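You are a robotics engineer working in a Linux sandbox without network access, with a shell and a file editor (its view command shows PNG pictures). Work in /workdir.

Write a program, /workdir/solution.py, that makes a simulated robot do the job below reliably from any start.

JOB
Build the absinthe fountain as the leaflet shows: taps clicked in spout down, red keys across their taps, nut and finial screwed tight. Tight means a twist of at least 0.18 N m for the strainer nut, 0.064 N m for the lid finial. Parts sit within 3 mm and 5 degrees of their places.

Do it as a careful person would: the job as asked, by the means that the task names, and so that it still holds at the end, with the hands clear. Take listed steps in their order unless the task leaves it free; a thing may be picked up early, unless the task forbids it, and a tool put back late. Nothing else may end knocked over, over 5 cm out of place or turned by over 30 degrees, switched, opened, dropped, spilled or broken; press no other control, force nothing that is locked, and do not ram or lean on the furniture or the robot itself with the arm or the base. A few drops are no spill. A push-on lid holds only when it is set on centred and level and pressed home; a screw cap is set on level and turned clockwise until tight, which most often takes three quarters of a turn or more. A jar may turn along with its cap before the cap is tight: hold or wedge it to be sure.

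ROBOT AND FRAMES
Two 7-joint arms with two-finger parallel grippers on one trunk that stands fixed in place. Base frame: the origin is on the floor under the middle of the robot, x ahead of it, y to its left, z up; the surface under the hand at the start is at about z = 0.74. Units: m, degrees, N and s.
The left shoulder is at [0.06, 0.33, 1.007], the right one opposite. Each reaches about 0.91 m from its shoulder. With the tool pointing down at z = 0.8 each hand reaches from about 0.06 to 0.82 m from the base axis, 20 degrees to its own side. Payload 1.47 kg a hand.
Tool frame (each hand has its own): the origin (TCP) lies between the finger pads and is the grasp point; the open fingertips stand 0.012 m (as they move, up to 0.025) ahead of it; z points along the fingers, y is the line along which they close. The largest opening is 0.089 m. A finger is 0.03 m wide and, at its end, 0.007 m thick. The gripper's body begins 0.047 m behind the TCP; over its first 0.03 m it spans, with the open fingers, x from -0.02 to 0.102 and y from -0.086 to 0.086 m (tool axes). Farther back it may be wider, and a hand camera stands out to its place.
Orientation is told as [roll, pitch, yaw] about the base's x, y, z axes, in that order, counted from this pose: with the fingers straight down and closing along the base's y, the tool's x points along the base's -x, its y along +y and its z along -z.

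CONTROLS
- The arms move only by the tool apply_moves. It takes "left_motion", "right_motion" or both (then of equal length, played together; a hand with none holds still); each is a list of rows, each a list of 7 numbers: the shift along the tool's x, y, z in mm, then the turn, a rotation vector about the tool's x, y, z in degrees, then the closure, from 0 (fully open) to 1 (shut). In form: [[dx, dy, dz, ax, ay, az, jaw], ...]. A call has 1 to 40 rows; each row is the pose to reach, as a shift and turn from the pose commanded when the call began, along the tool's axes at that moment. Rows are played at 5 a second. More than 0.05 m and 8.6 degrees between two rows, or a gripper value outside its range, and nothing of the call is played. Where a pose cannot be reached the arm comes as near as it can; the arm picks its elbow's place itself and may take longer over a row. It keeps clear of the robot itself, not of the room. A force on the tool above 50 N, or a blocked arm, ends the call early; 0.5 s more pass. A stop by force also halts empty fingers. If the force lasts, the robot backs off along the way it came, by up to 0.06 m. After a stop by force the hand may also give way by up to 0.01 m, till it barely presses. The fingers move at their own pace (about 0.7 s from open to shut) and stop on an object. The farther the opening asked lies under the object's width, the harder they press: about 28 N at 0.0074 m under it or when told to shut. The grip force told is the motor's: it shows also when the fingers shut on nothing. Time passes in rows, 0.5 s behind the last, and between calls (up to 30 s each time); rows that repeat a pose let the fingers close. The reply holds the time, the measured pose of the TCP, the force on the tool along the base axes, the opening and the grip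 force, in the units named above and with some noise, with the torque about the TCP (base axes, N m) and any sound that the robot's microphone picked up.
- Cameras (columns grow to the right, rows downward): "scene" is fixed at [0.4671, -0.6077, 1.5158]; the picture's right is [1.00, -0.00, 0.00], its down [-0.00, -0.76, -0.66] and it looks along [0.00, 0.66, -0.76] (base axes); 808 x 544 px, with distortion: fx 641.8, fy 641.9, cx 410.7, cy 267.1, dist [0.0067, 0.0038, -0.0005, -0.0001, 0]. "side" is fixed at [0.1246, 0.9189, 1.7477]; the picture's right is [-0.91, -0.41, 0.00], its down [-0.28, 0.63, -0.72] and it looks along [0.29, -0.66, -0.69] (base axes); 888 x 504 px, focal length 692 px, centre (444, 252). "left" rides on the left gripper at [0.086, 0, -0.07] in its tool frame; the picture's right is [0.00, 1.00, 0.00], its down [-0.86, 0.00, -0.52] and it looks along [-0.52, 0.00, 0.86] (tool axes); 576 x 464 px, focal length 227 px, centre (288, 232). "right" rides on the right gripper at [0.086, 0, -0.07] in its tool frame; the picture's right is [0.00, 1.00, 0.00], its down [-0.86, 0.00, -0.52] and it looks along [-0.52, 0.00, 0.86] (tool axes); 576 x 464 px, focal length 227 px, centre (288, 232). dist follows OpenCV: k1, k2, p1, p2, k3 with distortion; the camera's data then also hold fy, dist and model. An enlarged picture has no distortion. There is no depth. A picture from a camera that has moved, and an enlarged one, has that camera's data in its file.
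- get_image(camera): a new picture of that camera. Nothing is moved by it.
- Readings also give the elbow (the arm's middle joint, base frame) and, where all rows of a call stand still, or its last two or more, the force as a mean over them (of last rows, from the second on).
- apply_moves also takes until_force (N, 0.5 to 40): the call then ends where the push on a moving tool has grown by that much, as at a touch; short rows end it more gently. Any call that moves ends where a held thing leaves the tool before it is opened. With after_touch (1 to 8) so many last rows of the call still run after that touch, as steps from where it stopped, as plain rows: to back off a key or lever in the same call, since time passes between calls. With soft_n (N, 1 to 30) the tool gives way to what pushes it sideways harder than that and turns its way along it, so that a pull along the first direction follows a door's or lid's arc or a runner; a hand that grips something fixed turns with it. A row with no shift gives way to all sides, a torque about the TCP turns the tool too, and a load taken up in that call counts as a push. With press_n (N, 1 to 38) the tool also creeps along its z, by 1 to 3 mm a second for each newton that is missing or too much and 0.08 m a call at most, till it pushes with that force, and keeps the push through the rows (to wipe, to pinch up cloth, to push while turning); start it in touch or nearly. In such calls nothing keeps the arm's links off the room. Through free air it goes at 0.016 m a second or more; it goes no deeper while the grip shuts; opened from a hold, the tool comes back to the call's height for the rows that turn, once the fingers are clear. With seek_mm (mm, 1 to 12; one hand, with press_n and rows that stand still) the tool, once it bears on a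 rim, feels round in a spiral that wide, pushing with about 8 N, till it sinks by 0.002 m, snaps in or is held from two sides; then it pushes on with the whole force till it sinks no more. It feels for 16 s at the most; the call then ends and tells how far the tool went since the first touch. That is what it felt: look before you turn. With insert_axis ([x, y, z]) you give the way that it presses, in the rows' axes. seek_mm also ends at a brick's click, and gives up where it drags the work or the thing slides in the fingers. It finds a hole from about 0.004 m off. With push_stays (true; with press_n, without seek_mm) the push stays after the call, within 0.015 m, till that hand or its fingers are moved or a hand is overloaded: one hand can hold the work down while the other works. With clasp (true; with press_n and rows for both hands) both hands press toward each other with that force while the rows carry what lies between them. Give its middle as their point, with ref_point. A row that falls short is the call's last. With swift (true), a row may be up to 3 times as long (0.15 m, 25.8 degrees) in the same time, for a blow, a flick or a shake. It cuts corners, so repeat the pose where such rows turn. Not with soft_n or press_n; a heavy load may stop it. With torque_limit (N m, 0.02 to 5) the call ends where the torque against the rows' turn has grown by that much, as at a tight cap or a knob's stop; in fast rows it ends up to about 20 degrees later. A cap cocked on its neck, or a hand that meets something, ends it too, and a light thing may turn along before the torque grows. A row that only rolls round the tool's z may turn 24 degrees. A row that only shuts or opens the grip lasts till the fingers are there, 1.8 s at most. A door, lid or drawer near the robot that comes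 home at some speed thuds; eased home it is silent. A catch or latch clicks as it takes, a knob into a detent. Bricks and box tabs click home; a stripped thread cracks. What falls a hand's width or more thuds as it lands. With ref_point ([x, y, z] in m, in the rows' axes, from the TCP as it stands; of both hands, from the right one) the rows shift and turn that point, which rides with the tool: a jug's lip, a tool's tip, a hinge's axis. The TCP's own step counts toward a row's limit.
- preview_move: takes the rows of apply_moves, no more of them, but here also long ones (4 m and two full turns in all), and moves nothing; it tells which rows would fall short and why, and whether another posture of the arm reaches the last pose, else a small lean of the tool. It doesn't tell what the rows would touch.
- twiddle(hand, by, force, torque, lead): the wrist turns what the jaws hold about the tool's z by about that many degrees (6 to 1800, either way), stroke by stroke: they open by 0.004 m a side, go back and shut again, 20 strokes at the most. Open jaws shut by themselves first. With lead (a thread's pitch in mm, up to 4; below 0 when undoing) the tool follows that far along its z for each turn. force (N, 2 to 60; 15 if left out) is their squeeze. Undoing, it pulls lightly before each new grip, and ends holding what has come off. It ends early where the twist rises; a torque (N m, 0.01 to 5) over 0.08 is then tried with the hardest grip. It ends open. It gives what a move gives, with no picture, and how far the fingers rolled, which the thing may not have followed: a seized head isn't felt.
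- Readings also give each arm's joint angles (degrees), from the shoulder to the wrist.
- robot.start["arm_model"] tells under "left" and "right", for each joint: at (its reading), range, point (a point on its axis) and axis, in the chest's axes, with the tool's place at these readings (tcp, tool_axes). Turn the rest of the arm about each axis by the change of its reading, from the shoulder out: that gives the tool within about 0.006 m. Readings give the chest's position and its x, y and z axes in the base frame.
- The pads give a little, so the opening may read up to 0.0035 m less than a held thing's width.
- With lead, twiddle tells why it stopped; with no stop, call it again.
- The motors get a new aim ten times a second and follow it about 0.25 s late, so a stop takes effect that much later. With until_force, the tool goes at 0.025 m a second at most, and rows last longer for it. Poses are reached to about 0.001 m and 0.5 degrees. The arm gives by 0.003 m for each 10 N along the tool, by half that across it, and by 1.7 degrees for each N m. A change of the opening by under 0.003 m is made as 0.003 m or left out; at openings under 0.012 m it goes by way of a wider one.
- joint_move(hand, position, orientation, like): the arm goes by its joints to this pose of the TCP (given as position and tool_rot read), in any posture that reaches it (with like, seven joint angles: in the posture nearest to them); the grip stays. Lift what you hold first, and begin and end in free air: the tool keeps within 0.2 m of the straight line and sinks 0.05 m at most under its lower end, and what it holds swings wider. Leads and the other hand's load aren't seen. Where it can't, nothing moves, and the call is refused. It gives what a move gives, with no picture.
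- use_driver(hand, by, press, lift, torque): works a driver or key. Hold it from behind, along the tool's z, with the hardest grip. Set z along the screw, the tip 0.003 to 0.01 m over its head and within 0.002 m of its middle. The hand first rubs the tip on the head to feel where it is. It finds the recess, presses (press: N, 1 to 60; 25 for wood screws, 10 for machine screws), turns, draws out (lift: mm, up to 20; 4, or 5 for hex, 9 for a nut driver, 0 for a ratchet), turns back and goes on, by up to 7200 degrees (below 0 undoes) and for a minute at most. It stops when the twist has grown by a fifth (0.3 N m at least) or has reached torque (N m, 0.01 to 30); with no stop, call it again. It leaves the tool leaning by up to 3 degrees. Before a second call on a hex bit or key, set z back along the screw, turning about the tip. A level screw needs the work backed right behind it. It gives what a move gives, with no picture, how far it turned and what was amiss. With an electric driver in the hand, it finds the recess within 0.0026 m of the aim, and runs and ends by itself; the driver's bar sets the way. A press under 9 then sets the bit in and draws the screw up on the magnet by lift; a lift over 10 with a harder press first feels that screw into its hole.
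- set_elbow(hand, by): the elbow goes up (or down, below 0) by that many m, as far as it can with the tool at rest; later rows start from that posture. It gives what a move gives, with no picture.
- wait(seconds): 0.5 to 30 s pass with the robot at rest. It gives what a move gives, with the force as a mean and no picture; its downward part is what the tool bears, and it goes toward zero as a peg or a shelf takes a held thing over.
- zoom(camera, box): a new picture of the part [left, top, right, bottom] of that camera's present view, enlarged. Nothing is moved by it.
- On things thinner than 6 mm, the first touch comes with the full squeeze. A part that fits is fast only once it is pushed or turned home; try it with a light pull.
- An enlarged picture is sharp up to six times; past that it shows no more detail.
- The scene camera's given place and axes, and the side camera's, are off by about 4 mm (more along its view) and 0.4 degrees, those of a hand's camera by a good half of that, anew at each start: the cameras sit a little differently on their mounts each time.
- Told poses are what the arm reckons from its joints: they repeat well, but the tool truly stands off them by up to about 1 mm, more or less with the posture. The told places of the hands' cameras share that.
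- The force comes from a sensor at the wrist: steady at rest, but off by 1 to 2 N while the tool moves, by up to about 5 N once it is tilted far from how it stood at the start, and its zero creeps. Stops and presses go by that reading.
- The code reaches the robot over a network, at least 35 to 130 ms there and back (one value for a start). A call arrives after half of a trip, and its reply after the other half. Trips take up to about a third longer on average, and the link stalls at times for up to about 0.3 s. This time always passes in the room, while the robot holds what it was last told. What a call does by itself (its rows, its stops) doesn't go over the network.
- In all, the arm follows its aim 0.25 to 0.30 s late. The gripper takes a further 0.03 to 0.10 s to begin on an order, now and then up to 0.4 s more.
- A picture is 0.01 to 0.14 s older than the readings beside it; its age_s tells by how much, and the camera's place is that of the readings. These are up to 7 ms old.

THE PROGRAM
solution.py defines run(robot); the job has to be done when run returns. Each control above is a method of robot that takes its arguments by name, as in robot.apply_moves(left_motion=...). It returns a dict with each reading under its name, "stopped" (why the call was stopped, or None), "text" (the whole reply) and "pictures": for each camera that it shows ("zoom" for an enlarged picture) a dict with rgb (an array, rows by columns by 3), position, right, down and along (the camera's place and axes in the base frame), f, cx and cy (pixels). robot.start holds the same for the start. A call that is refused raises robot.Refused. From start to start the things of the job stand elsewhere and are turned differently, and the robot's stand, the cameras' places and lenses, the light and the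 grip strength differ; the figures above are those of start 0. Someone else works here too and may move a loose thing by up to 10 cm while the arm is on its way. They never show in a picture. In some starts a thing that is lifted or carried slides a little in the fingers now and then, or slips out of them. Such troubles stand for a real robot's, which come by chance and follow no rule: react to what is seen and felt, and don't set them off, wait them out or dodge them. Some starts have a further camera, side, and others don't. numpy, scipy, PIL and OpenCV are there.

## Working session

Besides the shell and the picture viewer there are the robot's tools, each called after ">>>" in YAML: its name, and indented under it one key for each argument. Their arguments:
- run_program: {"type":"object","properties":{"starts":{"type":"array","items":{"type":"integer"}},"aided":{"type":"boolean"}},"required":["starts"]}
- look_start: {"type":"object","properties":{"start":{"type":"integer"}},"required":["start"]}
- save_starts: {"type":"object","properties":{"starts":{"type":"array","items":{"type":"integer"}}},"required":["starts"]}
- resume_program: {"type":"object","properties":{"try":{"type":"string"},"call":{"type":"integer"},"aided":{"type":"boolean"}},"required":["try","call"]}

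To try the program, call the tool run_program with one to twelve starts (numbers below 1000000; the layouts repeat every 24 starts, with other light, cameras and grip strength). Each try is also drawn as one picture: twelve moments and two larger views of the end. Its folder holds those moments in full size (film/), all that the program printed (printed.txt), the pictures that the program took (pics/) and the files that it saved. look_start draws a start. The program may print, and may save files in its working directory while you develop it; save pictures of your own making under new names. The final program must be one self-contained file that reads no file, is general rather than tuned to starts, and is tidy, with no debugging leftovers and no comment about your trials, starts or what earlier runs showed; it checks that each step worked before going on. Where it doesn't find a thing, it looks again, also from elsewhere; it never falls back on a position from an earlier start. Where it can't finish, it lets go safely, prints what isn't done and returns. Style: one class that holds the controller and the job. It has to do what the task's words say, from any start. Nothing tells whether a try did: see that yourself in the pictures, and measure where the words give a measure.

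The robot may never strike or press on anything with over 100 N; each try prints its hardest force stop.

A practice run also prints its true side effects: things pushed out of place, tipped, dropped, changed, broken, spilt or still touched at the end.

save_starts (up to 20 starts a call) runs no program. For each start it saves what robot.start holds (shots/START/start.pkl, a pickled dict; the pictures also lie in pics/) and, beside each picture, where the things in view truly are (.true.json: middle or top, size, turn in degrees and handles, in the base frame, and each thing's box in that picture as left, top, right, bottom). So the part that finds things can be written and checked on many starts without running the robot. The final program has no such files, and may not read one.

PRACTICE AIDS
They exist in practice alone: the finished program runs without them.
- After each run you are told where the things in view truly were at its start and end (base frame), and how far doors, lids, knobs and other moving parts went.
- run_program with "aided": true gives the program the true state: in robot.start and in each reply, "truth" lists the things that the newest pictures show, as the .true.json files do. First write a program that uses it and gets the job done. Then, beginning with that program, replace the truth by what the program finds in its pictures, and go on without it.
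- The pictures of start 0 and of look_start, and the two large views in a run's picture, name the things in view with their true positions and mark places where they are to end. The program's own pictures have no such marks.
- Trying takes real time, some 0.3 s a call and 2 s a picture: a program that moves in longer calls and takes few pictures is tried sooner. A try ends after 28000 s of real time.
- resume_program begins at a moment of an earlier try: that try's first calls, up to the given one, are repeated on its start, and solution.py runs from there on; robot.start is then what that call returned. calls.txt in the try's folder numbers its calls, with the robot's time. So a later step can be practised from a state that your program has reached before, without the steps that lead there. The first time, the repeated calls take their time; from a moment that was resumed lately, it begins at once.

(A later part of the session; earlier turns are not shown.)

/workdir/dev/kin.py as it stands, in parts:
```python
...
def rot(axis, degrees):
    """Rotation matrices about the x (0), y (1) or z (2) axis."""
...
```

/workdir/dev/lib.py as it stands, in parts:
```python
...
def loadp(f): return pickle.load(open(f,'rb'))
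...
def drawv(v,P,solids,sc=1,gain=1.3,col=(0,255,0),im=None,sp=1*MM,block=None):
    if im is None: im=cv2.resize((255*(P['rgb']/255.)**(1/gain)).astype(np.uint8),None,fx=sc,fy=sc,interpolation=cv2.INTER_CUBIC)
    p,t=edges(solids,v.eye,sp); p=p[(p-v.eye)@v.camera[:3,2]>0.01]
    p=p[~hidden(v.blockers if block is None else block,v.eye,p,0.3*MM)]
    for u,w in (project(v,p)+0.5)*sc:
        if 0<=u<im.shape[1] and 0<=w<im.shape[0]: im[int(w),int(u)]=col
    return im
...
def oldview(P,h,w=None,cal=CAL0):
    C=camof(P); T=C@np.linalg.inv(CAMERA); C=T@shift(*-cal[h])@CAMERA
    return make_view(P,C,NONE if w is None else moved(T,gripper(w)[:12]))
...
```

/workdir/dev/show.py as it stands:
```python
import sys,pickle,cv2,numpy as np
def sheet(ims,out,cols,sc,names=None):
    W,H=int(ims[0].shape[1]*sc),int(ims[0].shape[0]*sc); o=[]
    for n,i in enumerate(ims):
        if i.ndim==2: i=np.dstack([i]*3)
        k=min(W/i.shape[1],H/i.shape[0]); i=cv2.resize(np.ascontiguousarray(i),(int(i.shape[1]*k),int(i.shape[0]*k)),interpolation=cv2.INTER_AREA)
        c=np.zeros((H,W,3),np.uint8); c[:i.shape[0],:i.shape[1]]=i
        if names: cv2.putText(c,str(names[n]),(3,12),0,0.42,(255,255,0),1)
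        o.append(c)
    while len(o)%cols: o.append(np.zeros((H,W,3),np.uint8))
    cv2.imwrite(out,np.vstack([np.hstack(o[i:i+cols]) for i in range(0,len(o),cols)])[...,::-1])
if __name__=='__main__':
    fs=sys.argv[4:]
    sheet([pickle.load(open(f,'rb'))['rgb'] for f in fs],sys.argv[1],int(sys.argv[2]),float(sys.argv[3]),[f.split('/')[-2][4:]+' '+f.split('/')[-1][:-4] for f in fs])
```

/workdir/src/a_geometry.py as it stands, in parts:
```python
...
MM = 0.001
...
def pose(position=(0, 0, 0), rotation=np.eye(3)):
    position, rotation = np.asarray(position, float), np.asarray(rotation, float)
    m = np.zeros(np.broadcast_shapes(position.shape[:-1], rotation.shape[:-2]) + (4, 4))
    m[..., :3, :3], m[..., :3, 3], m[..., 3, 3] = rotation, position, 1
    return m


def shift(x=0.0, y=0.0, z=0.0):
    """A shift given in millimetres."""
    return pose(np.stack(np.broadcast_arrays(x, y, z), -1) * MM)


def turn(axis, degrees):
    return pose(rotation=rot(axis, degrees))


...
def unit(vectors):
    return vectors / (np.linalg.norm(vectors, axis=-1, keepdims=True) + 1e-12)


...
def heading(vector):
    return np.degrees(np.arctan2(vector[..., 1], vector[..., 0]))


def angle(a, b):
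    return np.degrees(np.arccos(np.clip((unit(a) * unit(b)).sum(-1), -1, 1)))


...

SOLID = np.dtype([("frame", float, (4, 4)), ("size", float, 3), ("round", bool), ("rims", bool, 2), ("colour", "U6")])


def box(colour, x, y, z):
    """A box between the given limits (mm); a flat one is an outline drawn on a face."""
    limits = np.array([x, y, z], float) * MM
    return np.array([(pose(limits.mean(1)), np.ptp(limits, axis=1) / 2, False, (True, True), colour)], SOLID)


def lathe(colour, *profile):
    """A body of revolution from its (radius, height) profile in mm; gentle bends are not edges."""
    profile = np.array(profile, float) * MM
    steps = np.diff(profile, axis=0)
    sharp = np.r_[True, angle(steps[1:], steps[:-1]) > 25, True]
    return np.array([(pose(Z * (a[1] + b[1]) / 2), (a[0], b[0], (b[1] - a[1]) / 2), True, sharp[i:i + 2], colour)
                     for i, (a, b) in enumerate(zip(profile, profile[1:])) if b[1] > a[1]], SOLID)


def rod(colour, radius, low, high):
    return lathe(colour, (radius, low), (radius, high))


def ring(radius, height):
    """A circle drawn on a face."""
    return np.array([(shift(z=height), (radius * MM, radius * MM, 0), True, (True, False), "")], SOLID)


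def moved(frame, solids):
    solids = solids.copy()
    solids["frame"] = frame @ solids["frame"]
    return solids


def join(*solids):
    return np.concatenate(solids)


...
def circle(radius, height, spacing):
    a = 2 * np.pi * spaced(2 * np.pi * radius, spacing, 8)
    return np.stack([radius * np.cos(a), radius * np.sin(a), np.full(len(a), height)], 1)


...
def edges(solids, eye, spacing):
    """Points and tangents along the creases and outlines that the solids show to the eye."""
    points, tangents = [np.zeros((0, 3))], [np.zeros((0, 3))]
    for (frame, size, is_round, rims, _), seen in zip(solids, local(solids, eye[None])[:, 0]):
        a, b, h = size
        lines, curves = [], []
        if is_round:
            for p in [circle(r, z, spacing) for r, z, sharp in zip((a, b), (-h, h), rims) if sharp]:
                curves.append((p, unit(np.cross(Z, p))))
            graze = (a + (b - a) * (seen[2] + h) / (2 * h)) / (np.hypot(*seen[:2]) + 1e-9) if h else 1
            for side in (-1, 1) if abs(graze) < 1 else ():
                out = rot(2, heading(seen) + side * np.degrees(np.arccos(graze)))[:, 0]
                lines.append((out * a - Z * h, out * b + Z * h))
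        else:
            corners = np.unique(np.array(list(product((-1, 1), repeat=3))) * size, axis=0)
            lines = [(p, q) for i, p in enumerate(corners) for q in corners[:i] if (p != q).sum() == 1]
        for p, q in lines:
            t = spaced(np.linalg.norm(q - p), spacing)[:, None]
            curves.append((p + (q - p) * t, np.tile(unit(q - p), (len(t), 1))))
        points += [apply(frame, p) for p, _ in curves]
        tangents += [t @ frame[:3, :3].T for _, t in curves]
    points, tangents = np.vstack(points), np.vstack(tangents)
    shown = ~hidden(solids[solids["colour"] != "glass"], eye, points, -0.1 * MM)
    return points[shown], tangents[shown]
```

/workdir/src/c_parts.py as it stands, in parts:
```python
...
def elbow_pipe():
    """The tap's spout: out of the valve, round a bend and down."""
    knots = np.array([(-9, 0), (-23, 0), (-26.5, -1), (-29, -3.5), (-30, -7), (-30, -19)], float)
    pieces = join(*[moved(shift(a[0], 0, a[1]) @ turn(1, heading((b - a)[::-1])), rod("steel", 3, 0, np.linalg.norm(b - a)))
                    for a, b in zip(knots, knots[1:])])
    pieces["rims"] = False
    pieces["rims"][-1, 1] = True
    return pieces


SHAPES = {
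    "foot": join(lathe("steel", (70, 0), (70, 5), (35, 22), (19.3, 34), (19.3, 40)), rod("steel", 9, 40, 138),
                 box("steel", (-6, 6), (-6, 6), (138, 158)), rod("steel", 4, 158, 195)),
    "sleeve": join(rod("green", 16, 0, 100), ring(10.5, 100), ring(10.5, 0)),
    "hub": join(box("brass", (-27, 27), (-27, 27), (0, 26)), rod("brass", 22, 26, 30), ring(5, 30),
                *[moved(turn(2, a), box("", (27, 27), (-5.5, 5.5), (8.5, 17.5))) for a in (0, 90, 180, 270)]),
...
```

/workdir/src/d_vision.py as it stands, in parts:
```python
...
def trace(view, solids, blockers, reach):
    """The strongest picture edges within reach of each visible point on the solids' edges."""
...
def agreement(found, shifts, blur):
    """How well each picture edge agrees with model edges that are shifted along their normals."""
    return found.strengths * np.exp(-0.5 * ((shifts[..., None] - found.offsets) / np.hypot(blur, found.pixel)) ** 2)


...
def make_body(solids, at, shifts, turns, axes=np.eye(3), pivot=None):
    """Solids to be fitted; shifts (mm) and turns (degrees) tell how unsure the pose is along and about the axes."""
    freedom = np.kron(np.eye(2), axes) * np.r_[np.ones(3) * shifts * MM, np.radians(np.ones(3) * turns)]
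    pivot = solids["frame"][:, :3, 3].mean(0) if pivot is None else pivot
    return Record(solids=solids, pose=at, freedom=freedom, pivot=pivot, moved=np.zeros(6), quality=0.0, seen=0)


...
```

View /workdir/tmp/s1.png

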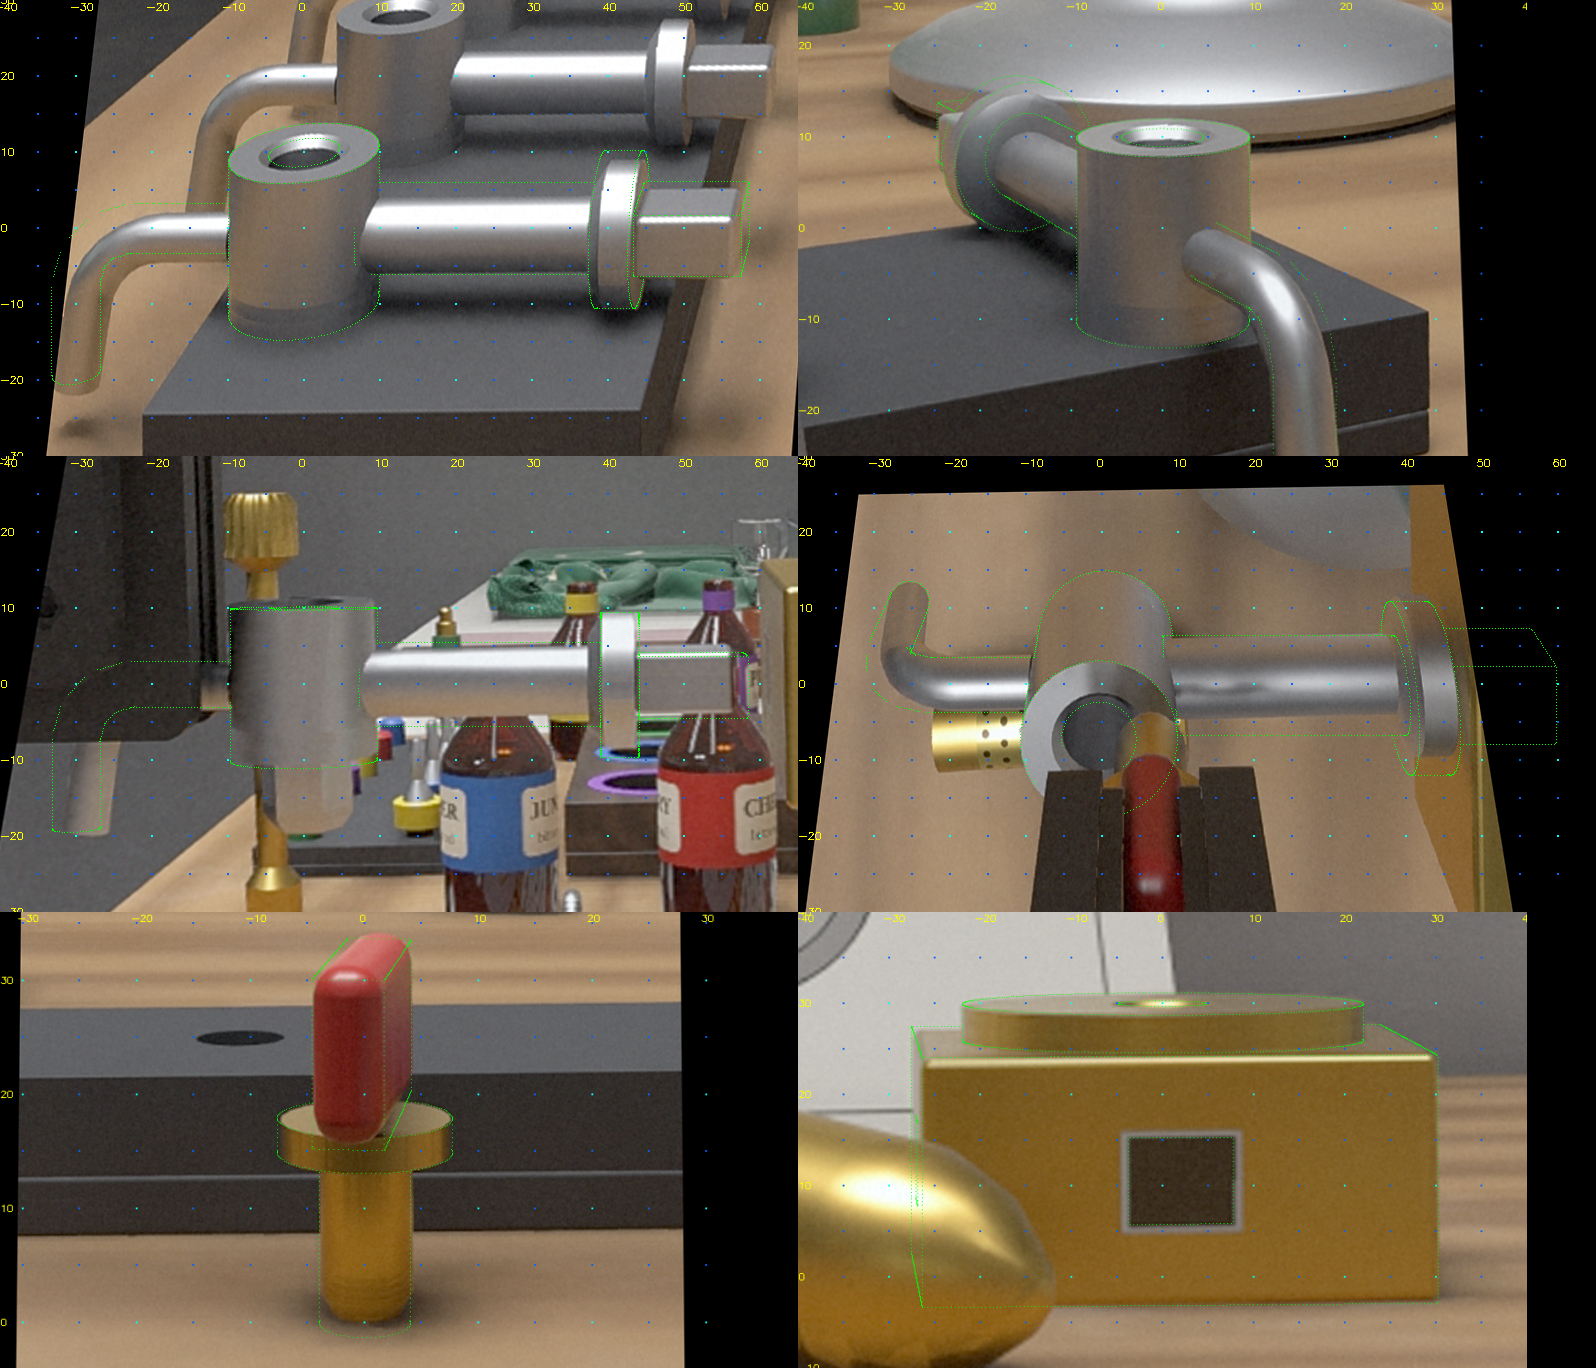

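```bash
cd /workdir; cat > dev/shapefit.py <<'EOF'
from lib import *
def L(r,n,h,w=None):
    P=loadp(f'/workdir/runs/{r:03d}_start0/x_{n}.pkl'); return oldview(P,h,w),P
def optimise(make,p,cases,free=None,rounds=4):
    """cases: [pose, [(view,P)], shifts, turns]"""
    p=dict(p)
    def score(p,blur):
        S=make(**p); tot=0
        for c in cases:
            for (v,_),d in zip(c[1],c[4]):
                f=trace(v,moved(pose(d)@c[0],S),v.blockers,2.5*blur*MM)
                if len(f.points): tot+=agreement(f,np.zeros(len(f.points)),blur*MM).max(1).mean()
        return tot/sum(len(c[1]) for c in cases)
    for r in range(rounds):
        for c in cases:
            b=make_body(make(**p),c[0],np.array(c[2])*(1 if r==0 else .5),np.array(c[3])*(1 if r==0 else .5)); d=fit([v for v,_ in c[1]],[b]); c[0]=b.pose; c[4:]=[d,b.quality]
        st=[1.0,0.5,0.3,0.15][min(r,3)]; blur=max(st*0.8,0.2)
        best=score(p,blur)
        for k in free or p:
            for sg in (1,-1):
                n=0
                while n<5:
                    q=dict(p); q[k]+=sg*st; s=score(q,blur)
                    if s>best+2e-4: best,p=s,q; n+=1
                    else: break
                if n: break
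        print(r,round(best,3),{k:round(v,2) for k,v in p.items()},[round(c[5],2) for c in cases],flush=True)
    return p
def showfit(make,p,cases,out,cols=3,sc=1):
    ims=[drawv(v,P,moved(pose(d)@c[0],make(**p)),sp=0.5*MM) for c in cases for (v,P),d in zip(c[1],c[4])]
    sheet(ims,out,cols,sc)
EOF
cat > dev/t.py <<'EOF'
from shapefit import *
def tap(vr,v0,v1,ch,ar,c0,c1,cr,pe,py,pz,sr,sx,sb,sz,se,ur,u0):
    a=np.radians(np.linspace(0,90,5)); knots=np.vstack([[(-9,0)],np.stack([sx+sb-sb*np.sin(a),-sb+sb*np.cos(a)],1),[(se,sz)]])
    pieces=join(*[moved(shift(a[0],0,a[1])@turn(1,heading((b-a)[::-1])),rod("steel",sr,0,np.linalg.norm(b-a))) for a,b in zip(knots,knots[1:])])
    pieces['rims']=False; pieces['rims'][-1,1]=True
    return join(rod("steel",vr,v0,v1),ring(ch,v1),rod('steel',ur,u0,v0),pieces,moved(turn(1,90),join(rod("steel",ar,8,c0),rod("steel",cr,c0,c1))),box("steel",(c1,pe),(-py,py),(-pz,pz)))
p=dict(vr=9.5,v0=-9,v1=11,ch=6,ar=4.5,c0=39,c1=43,cr=9,pe=57,py=5,pz=4,sr=3,sx=-29,sb=10,sz=-19,se=-30,ur=6,u0=-19)
H=pose([0.422,0.1247,0.765],rot(2,6))
cases=[[H,[L(5,'tap0','right')],2,(1,1,2)],[H,[L(5,'tap1','right')],2,(1,1,2)],[pose([0.412,0.2277,0.765],rot(2,6)),[L(5,'tap2','right')],2,(1,1,2)],
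 [pose([0.53,0.039,0.893]),[L(16,'i1','right')],3,3],[pose([0.537,0.0365,0.893]),[L(18,'k4','right',6)],2,2],[pose([0.537,0.0365,0.893]),[L(18,'a1','right',88)],3,2],[pose([0.537,0.0365,0.893]),[L(18,'a0','left',30)],3,2],[H,[L(16,'t0','left',25)],2,(1,1,2)],[pose([0.537,0.0365,0.893]),[L(19,'k8','left',88)],3,2]]
p=optimise(tap,p,cases); showfit(tap,p,cases,'/workdir/tmp/s1.png')
EOF
time python3 dev/t.py
```

```text
0 0.779 {'vr': 9.5, 'v0': -9, 'v1': 11, 'ch': 5.0, 'ar': 4.5, 'c0': 39, 'c1': 43, 'cr': 9, 'pe': 56.0, 'py': 5, 'pz': 4, 'sr': 3, 'sx': -29, 'sb': 10, 'sz': -19, 'se': -30, 'ur': 4.0, 'u0': -19} [np.float64(0.62), np.float64(0.67), np.float64(0.72), np.float64(0.67), np.float64(0.62), np.float64(0.66), np.float64(0.67), np.float64(0.67), np.float64(0.62)]
1 0.731 {'vr': 9.5, 'v0': -9, 'v1': 11, 'ch': 5.5, 'ar': 4.5, 'c0': 39, 'c1': 43, 'cr': 9, 'pe': 55.5, 'py': 4.5, 'pz': 4, 'sr': 3, 'sx': -29, 'sb': 10.5, 'sz': -19, 'se': -30, 'ur': 4.0, 'u0': -19} [np.float64(0.63), np.float64(0.68), np.float64(0.73), np.float64(0.67), np.float64(0.64), np.float64(0.67), np.float64(0.68), np.float64(0.7), np.float64(0.63)]
2 0.693 {'vr': 9.5, 'v0': -9, 'v1': 11, 'ch': 5.5, 'ar': 4.5, 'c0': 39, 'c1': 43, 'cr': 9, 'pe': 55.5, 'py': 4.5, 'pz': 4, 'sr': 3, 'sx': -29, 'sb': 10.8, 'sz': -19, 'se': -30, 'ur': 4.3, 'u0': -18.7} [np.float64(0.65), np.float64(0.69), np.float64(0.75), np.float64(0.69), np.float64(0.67), np.float64(0.69), np.float64(0.71), np.float64(0.74), np.float64(0.67)]
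3 0.686 {'vr': 9.5, 'v0': -9, 'v1': 11, 'ch': 5.65, 'ar': 4.5, 'c0': 39, 'c1': 43.15, 'cr': 9, 'pe': 55.5, 'py': 4.65, 'pz': 4, 'sr': 3, 'sx': -28.85, 'sb': 10.8, 'sz': -18.85, 'se': -30.15, 'ur': 4.3, 'u0': -18.7} [np.float64(0.66), np.float64(0.7), np.float64(0.75), np.float64(0.7), np.float64(0.67), np.float64(0.69), np.float64(0.71), np.float64(0.74), np.float64(0.67)]
real	0m22.285s
user	0m25.833s
sys	0m0.096s
```

View /workdir/tmp/s1.png

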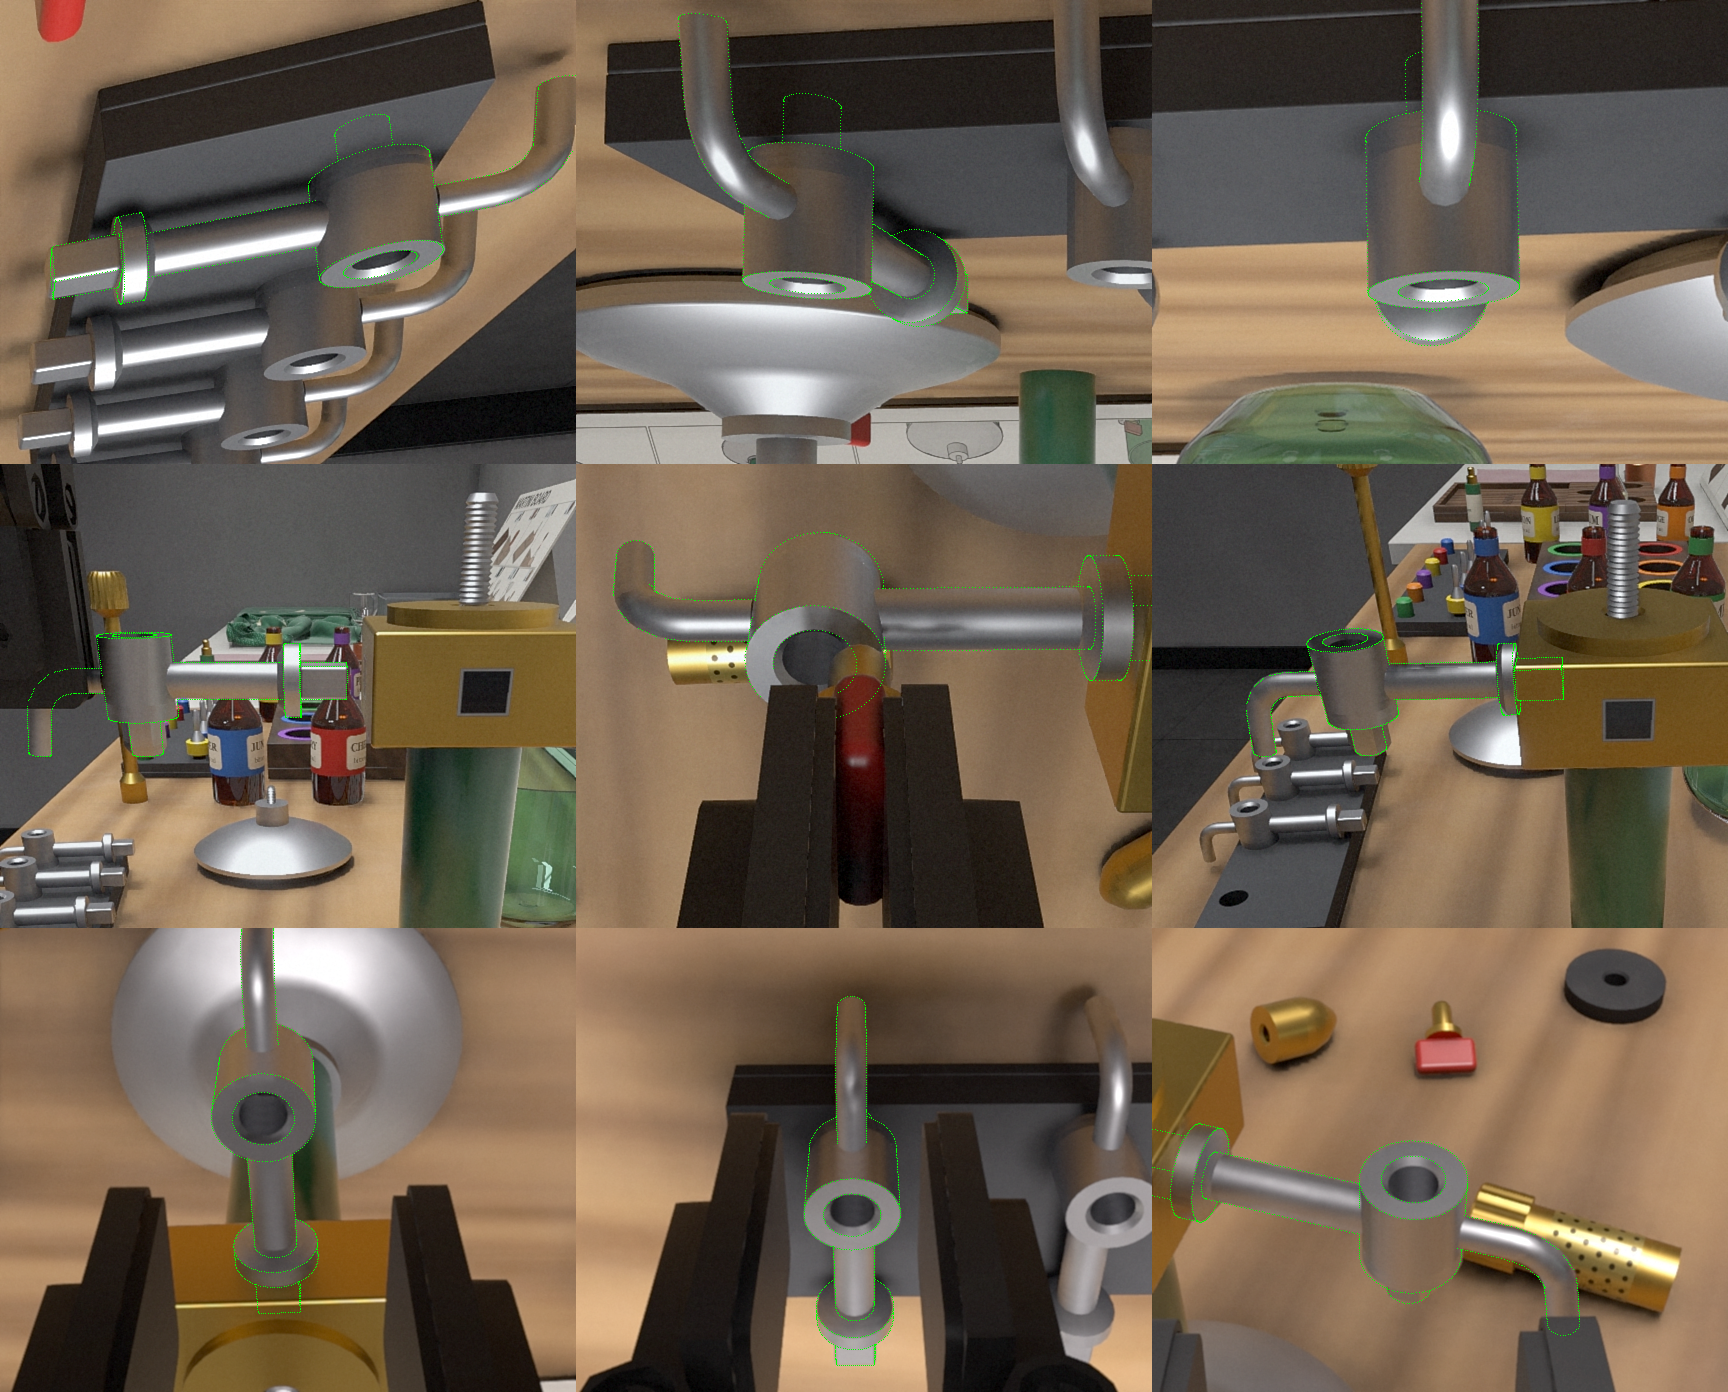

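```bash
cd /workdir; cat > dev/t.py <<'EOF'
from shapefit import *
import shapefit
allc=[]
def go(make,p,cases):
    print(make.__name__); p=optimise(make,p,cases,rounds=4)
    allc.extend(drawv(v,P,moved(pose(d)@c[0],make(**p)),sp=0.5*MM) for c in cases[:3] for (v,P),d in list(zip(c[1],c[4]))[:2])
def foot(R,h,r1,z1,rc,zc,zs,zq,zt,rt): return join(lathe("steel",(R,0),(R,h),(r1,z1),(rc,zc),(rc,40)),rod("steel",9,40,zs),box("steel",(-6,6),(-6,6),(zs,zq)),rod("steel",rt,zq,zt))
F=pose([0.621,0.0405,0.74])
go(foot,dict(R=67,h=5,r1=35,z1=21,rc=19.3,zc=34,zs=138,zq=158,zt=194.5,rt=3.8),[[F,[L(5,f'stem{i}','right') for i in (2,5,1,4,3)],(2,2,.3),(0,0,2)]])
def lid(r0,z0,R,z1,r2,z2,r3,z3,z4,rb,z5,rs,z6): return join(lathe("steel",(r0,0),(r0,z0),(R,z0),(R,z1),(r2,z2),(r3,z3),(rb,z4),(rb,z5)),rod("steel",rs,z5,z6))
go(lid,dict(r0=46,z0=6,R=54,z1=9,r2=40,z2=17,r3=25,z3=23,z4=26,rb=11,z5=39,rs=2.7,z6=50),[[pose([0.547,0.33,0.74]),[L(5,'lid0','right'),L(30,'l0','left',45),L(16,'i1','right'),L(5,'tap1','right')],(2,2,.3),0]])
def bowl(r0,r1,z1,r2,z2,z3,R,ri,z4): return join(lathe("glass",(r0,0),(r1,z1),(r2,z2),(R,z3),(R,z4)),ring(ri,z4))
go(bowl,dict(r0=27,r1=40,z1=9,r2=48,z2=18,z3=30,R=52,ri=48,z4=85),[[pose([0.7,0.233,0.74]),[L(5,'bowl0','right'),L(37,'sl0','left',88),L(37,'sl1','left',88),L(37,'fl1','left',88)],(2,2,.3),0]])
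def nut(r,z1,R,z2,h): return join(rod("brass",r,0,z1),rod("brass",R,z1,z2),ring(h,0))
P=L(20,'n0','right',88)
best=None
for yaw in range(0,360,15):
    T=pose([0.523,-0.067,0.752],rot(2,yaw)@rot(1,88))@shift(z=-34); b=make_body(SHAPES['nut'],T,(3,3,.5),(0,0,6)); fit([P[0]],[b])
    if best is None or b.quality>best.quality: best=b
print(best.quality,best.pose)
go(nut,dict(r=11,z1=50,R=12.7,z2=68,h=4.5),[[best.pose,[P,L(5,'nut0','right'),L(19,'k8','left',88),L(6,'f0','left')][:3],(1,1,.5),(1,1,2)]])
sheet(allc,'/workdir/tmp/s1.png',3,1)
EOF
time python3 dev/t.py | sed 's/np.float64//g'
```

```text
foot
0 0.753 {'R': 67, 'h': 6.0, 'r1': 40.0, 'z1': 21, 'rc': 19.3, 'zc': 34, 'zs': 139.0, 'zq': 158, 'zt': 192.5, 'rt': 3.8} [(0.59)]
1 0.66 {'R': 67, 'h': 5.5, 'r1': 39.5, 'z1': 21, 'rc': 19.3, 'zc': 34, 'zs': 139.5, 'zq': 158, 'zt': 192.5, 'rt': 3.8} [(0.61)]
2 0.612 {'R': 67.3, 'h': 5.8, 'r1': 39.5, 'z1': 21, 'rc': 19.0, 'zc': 34, 'zs': 139.5, 'zq': 158, 'zt': 192.5, 'rt': 3.8} [(0.62)]
3 0.599 {'R': 67.3, 'h': 5.95, 'r1': 39.5, 'z1': 21, 'rc': 19.0, 'zc': 34, 'zs': 139.5, 'zq': 158, 'zt': 192.5, 'rt': 3.65} [(0.63)]
lid
0 0.544 {'r0': 48.0, 'z0': 6, 'R': 54, 'z1': 9, 'r2': 41.0, 'z2': 18.0, 'r3': 24.0, 'z3': 23, 'z4': 26, 'rb': 11, 'z5': 39, 'rs': 2.7, 'z6': 50} [(0.64)]
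1 0.512 {'r0': 48.0, 'z0': 6, 'R': 54, 'z1': 9, 'r2': 40.0, 'z2': 18.0, 'r3': 24.0, 'z3': 23, 'z4': 26, 'rb': 11, 'z5': 39, 'rs': 2.7, 'z6': 50} [(0.66)]
2 0.492 {'r0': 48.0, 'z0': 6, 'R': 54, 'z1': 9, 'r2': 40.0, 'z2': 18.0, 'r3': 24.0, 'z3': 23, 'z4': 26, 'rb': 11, 'z5': 38.7, 'rs': 2.7, 'z6': 50} [(0.66)]
3 0.489 {'r0': 48.0, 'z0': 5.85, 'R': 54, 'z1': 9, 'r2': 39.85, 'z2': 18.0, 'r3': 23.85, 'z3': 23, 'z4': 25.85, 'rb': 10.85, 'z5': 38.7, 'rs': 2.7, 'z6': 50} [(0.66)]
bowl
0 0.746 {'r0': 27, 'r1': 40, 'z1': 9, 'r2': 48, 'z2': 18, 'z3': 30, 'R': 52, 'ri': 49.0, 'z4': 85} [(0.59)]
1 0.708 {'r0': 27, 'r1': 40.5, 'z1': 9, 'r2': 48, 'z2': 17.5, 'z3': 29.0, 'R': 52, 'ri': 49.0, 'z4': 85} [(0.65)]
2 0.676 {'r0': 27.3, 'r1': 40.2, 'z1': 9, 'r2': 48, 'z2': 17.2, 'z3': 28.7, 'R': 52, 'ri': 49.0, 'z4': 85} [(0.65)]
3 0.678 {'r0': 27.3, 'r1': 40.2, 'z1': 9, 'r2': 48, 'z2': 17.2, 'z3': 28.55, 'R': 51.85, 'ri': 49.15, 'z4': 85} [(0.66)]
0.31450894426094345 [[-0.00185614  0.99858467 -0.05315278  0.5209556 ]
 [-0.0348501  -0.05318517 -0.99797636 -0.03417083]
 [-0.99939083  0.          0.0348995   0.75077957]
 [ 0.          0.          0.          1.        ]]
nut
0 0.387 {'r': 11, 'z1': 50, 'R': 12.7, 'z2': 68, 'h': 3.5} [(0.29)]
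1 0.314 {'r': 11, 'z1': 50, 'R': 12.7, 'z2': 68, 'h': 3.0} [(0.3)]
2 0.265 {'r': 11, 'z1': 50, 'R': 12.7, 'z2': 68, 'h': 3.0} [(0.3)]
3 0.254 {'r': 11.15, 'z1': 49.85, 'R': 12.7, 'z2': 68, 'h': 2.85} [(0.3)]
real	0m23.163s
user	0m26.820s
sys	0m0.209s
```

View /workdir/tmp/s1.png

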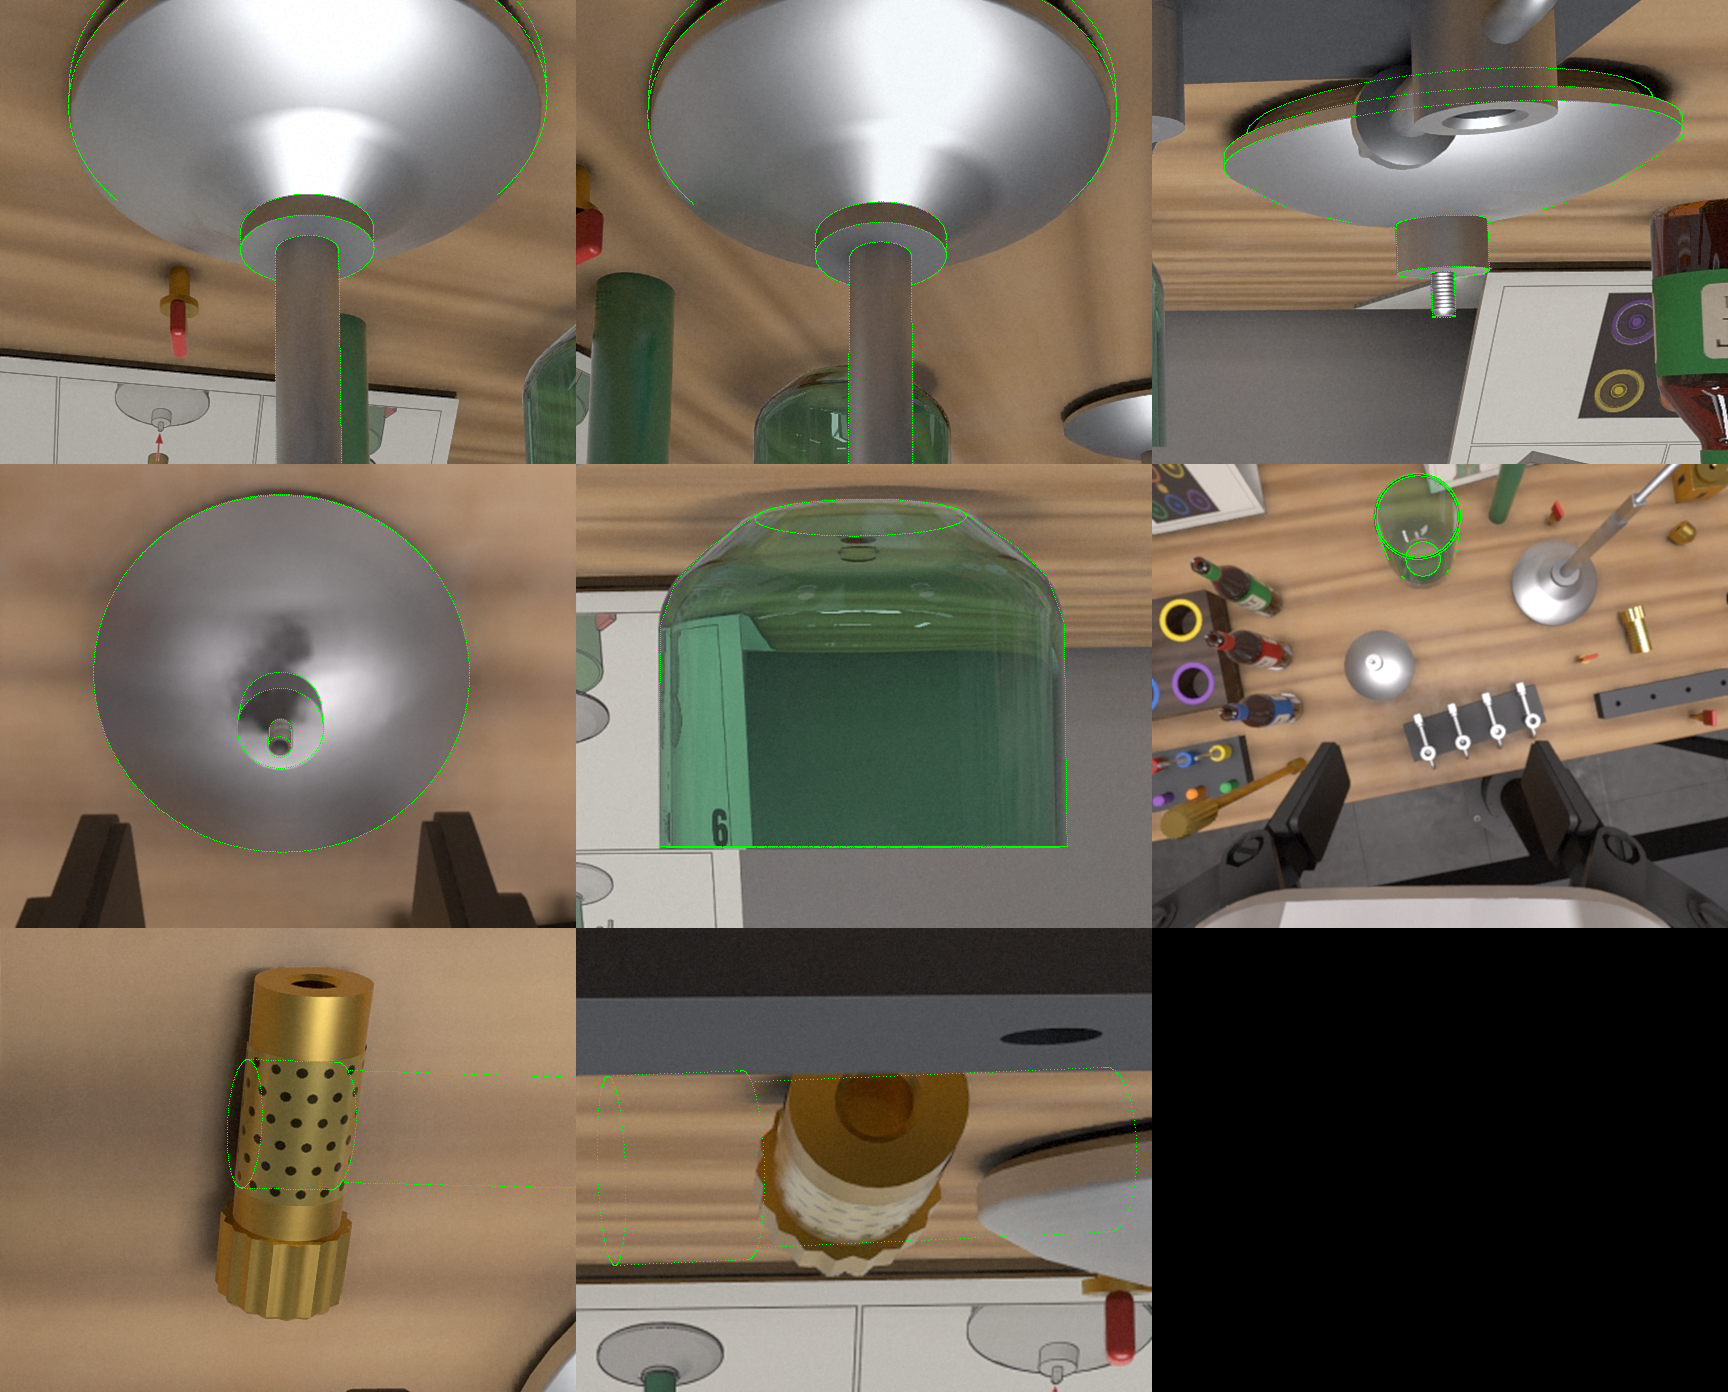

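```bash
cd /workdir; python3 - <<'EOF'
import re
s=open('src/a_geometry.py').read()
s=s.replace('''SOLID = np.dtype([("frame", float, (4, 4)), ("size", float, 3), ("round", bool), ("rims", bool, 2), ("colour", "U6")])
''','''# "joins" holds the slope of the surface that goes on smoothly at either end, or SHARP where there is an edge.
SOLID = np.dtype([("frame", float, (4, 4)), ("size", float, 3), ("round", bool), ("joins", float, 2), ("colour", "U6")])
SHARP = np.inf
''')
s=s.replace("False, (True, True), colour)], SOLID)","False, SHARP, colour)], SOLID)")
s=s.replace('''    sharp = np.r_[True, angle(steps[1:], steps[:-1]) > 25, True]
    return np.array([(pose(Z * (a[1] + b[1]) / 2), (a[0], b[0], (b[1] - a[1]) / 2), True, sharp[i:i + 2], colour)
''','''    slopes = steps[:, 0] / (steps[:, 1] + 1e-12)
    sharp = angle(steps[1:], steps[:-1]) > 30
    joins = np.stack([np.r_[SHARP, np.where(sharp, SHARP, slopes[:-1])], np.r_[np.where(sharp, SHARP, slopes[1:]), SHARP]], 1)
    return np.array([(pose(Z * (a[1] + b[1]) / 2), (a[0], b[0], (b[1] - a[1]) / 2), True, joins[i], colour)
''')
s=s.replace('True, (True, False), "")], SOLID)','True, (SHARP, 0), "")], SOLID)')
s=s.replace("for (frame, size, is_round, rims, _), seen in","for (frame, size, is_round, joins, _), seen in")
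s=s.replace('''            for p in [circle(r, z, spacing) for r, z, sharp in zip((a, b), (-h, h), rims) if sharp]:
                curves.append((p, unit(np.cross(Z, p))))
            graze = (a + (b - a) * (seen[2] + h) / (2 * h)) / (np.hypot(*seen[:2]) + 1e-9) if h else 1
''','''            slope = (b - a) / (2 * h + 1e-12)
            for radius, z, beyond in zip((a, b), (-h, h), joins):
                p = circle(radius, z, spacing)
                outward, upward = p[:, :2] @ seen[:2] / radius - radius, seen[2] - z
                if beyond != SHARP:
                    p = p[((outward > slope * upward) != (outward > beyond * upward)) & (z > 0)]
                curves.append((p, unit(np.cross(Z, p))))
            graze = (a + slope * (seen[2] + h)) / (np.hypot(*seen[:2]) + 1e-9) if h else 1
''')
open('src/a_geometry.py','w').write(s)
s=open('src/c_parts.py').read()
s=s.replace('''[(-9, 0), (-23, 0), (-26.5, -1), (-29, -3.5), (-30, -7), (-30, -19)]''','[(-9, 0), (-18, 0), (-22.2, -0.8), (-25.7, -3.2), (-28, -6.7), (-28.9, -10.8), (-30.1, -18.9)]')
s=s.replace('''    pieces["rims"] = False
    pieces["rims"][-1, 1] = True''','''    pieces["joins"] = 0
    pieces["joins"][-1, 1] = SHARP''')
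open('src/c_parts.py','w').write(s)
EOF
cat > dev/t.py <<'EOF'
from shapefit import *
allc=[]
def go(make,p,cases):
    print(make.__name__); p=optimise(make,p,cases,rounds=4)
    allc.extend(drawv(v,P,moved(pose(d)@c[0],make(**p)),sp=0.5*MM) for c in cases[:3] for (v,P),d in list(zip(c[1],c[4]))[:3-len(cases)//2])
    print(np.round(cases[0][0],4))
def nut(r,z1,R,z2,h,b0,b1,rb): return join(rod("brass",r,0,b0),rod("brass",rb,b0,b1),rod("brass",r,b1,z1),rod("brass",R,z1,z2),ring(h,0))
T=pose([0.523,-0.067,0.752],rot(2,4)@rot(1,88))@shift(z=-34)
go(nut,dict(r=10,z1=53,R=12.7,z2=68,h=4.3,b0=15,b1=45,rb=10.3),[[T,[L(20,'n0','right',88),L(5,'nut0','right'),L(19,'k8','left',88)],(2,2,.5),(1,1,4)]])
def fin(R,z0,r1,r2,r3,r4,z4,h): return join(lathe("brass",(R,0),(R,z0),(r1,23),(r2,28),(r3,31),(r4,z4)),ring(h,0))
def best(kind,c,tilt,mid,vs):
    out=[]
    for yaw in range(0,360,15):
        b=make_body(SHAPES[kind],pose(c,rot(2,yaw)@rot(1,tilt))@shift(z=-mid),(3,3,.5),(0,0,8)); fit(vs,[b]); out.append((b.quality,yaw,b.pose))
    out.sort(key=lambda o:-o[0]); print([(round(o[0],2),o[1]) for o in out[:6]]); return out[0][2]
vp=[L(31,'f0','right',88),L(31,'f1','right',88),L(5,'fin0','right')]
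T=best('finial',[0.653,-0.169,0.751],100,16.5,[vp[0][0]])
go(fin,dict(R=11.5,z0=17,r1=10,r2=7.5,r3=4.8,r4=2,z4=33,h=3.3),[[T,vp,(2,2,.5),(3,3,3)]])
def key(r,z0,R,z1,hx,hy,z2,c): return join(lathe("brass",(r-c,0),(r,2),(r,z0)),rod("brass",R,z0,z1),box("red",(-hx,hx),(-hy,hy),(z1,z2)))
go(key,dict(r=4,z0=15,R=7.5,z1=18,hx=11.6,hy=2.8,z2=31.6,c=1),[[pose([0.375,-0.135,0.74],rot(2,171)),[L(5,'key0','right')],(2,2,.5),(0,0,3)],[pose([0.484,-0.231,0.74],rot(2,-24)),[L(18,'k0','right',88),L(5,'seal0','right')],(2,2,.5),(0,0,3)],[pose([0.716,0.025,0.74],rot(2,16)),[L(5,'stem5','right')],(2,2,.5),(0,0,3)]])
def seal(R,h,r): return join(rod("black",R,0,h),ring(r,h))
go(seal,dict(R=21,h=8,r=5),[[pose([0.542,-0.246,0.74]),[L(19,'s0','right',60),L(5,'seal0','right')],(2,2,.3),0]])
sheet(allc,'/workdir/tmp/s1.png',4,.8)
EOF
time python3 dev/t.py | sed 's/np.float64//g' | grep -v '^[012] 0'
```

```text
nut
3 0.236 {'r': 10, 'z1': 53, 'R': 12.7, 'z2': 68, 'h': 4.45, 'b0': 12.85, 'b1': 45, 'rb': 10.3} [(0.29)]
[[ 0.0272 -0.1121  0.9933  0.4898]
 [ 0.003   0.9937  0.112  -0.0721]
 [-0.9996 -0.      0.0274  0.751 ]
 [ 0.      0.      0.      1.    ]]
[((0.73), 255), ((0.73), 210), ((0.73), 240), ((0.73), 225), ((0.46), 330), ((0.46), 315)]
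fin
3 0.833 {'R': 11.5, 'z0': 18.15, 'r1': 9.7, 'r2': 6.5, 'r3': 3.8, 'r4': 0.7, 'z4': 33, 'h': 4.3} [(0.88)]
[[ 9.920e-02  8.072e-01 -5.819e-01  6.624e-01]
 [ 1.372e-01 -5.903e-01 -7.954e-01 -1.555e-01]
 [-9.856e-01 -9.000e-04 -1.693e-01  7.534e-01]
 [ 0.000e+00  0.000e+00  0.000e+00  1.000e+00]]
key
3 0.726 {'r': 3.85, 'z0': 14.85, 'R': 7.35, 'z1': 18, 'hx': 10.6, 'hy': 2.8, 'z2': 31.6, 'c': 3.85} [(0.73), (0.78), (0.64)]
[[-0.9888 -0.149   0.      0.3733]
 [ 0.149  -0.9888  0.     -0.1355]
 [ 0.      0.      1.      0.7394]
 [ 0.      0.      0.      1.    ]]
seal
3 0.83 {'R': 21, 'h': 7.85, 'r': 0.0} [(0.85)]
[[ 1.      0.      0.      0.5421]
 [ 0.      1.      0.     -0.2458]
 [ 0.      0.      1.      0.7397]
 [ 0.      0.      0.      1.    ]]/workdir/src/a_geometry.py:197: RuntimeWarning: invalid value encountered in divide
  outward, upward = p[:, :2] @ seen[:2] / radius - radius, seen[2] - z

real	0m14.320s
user	0m18.679s
sys	0m0.207s
```

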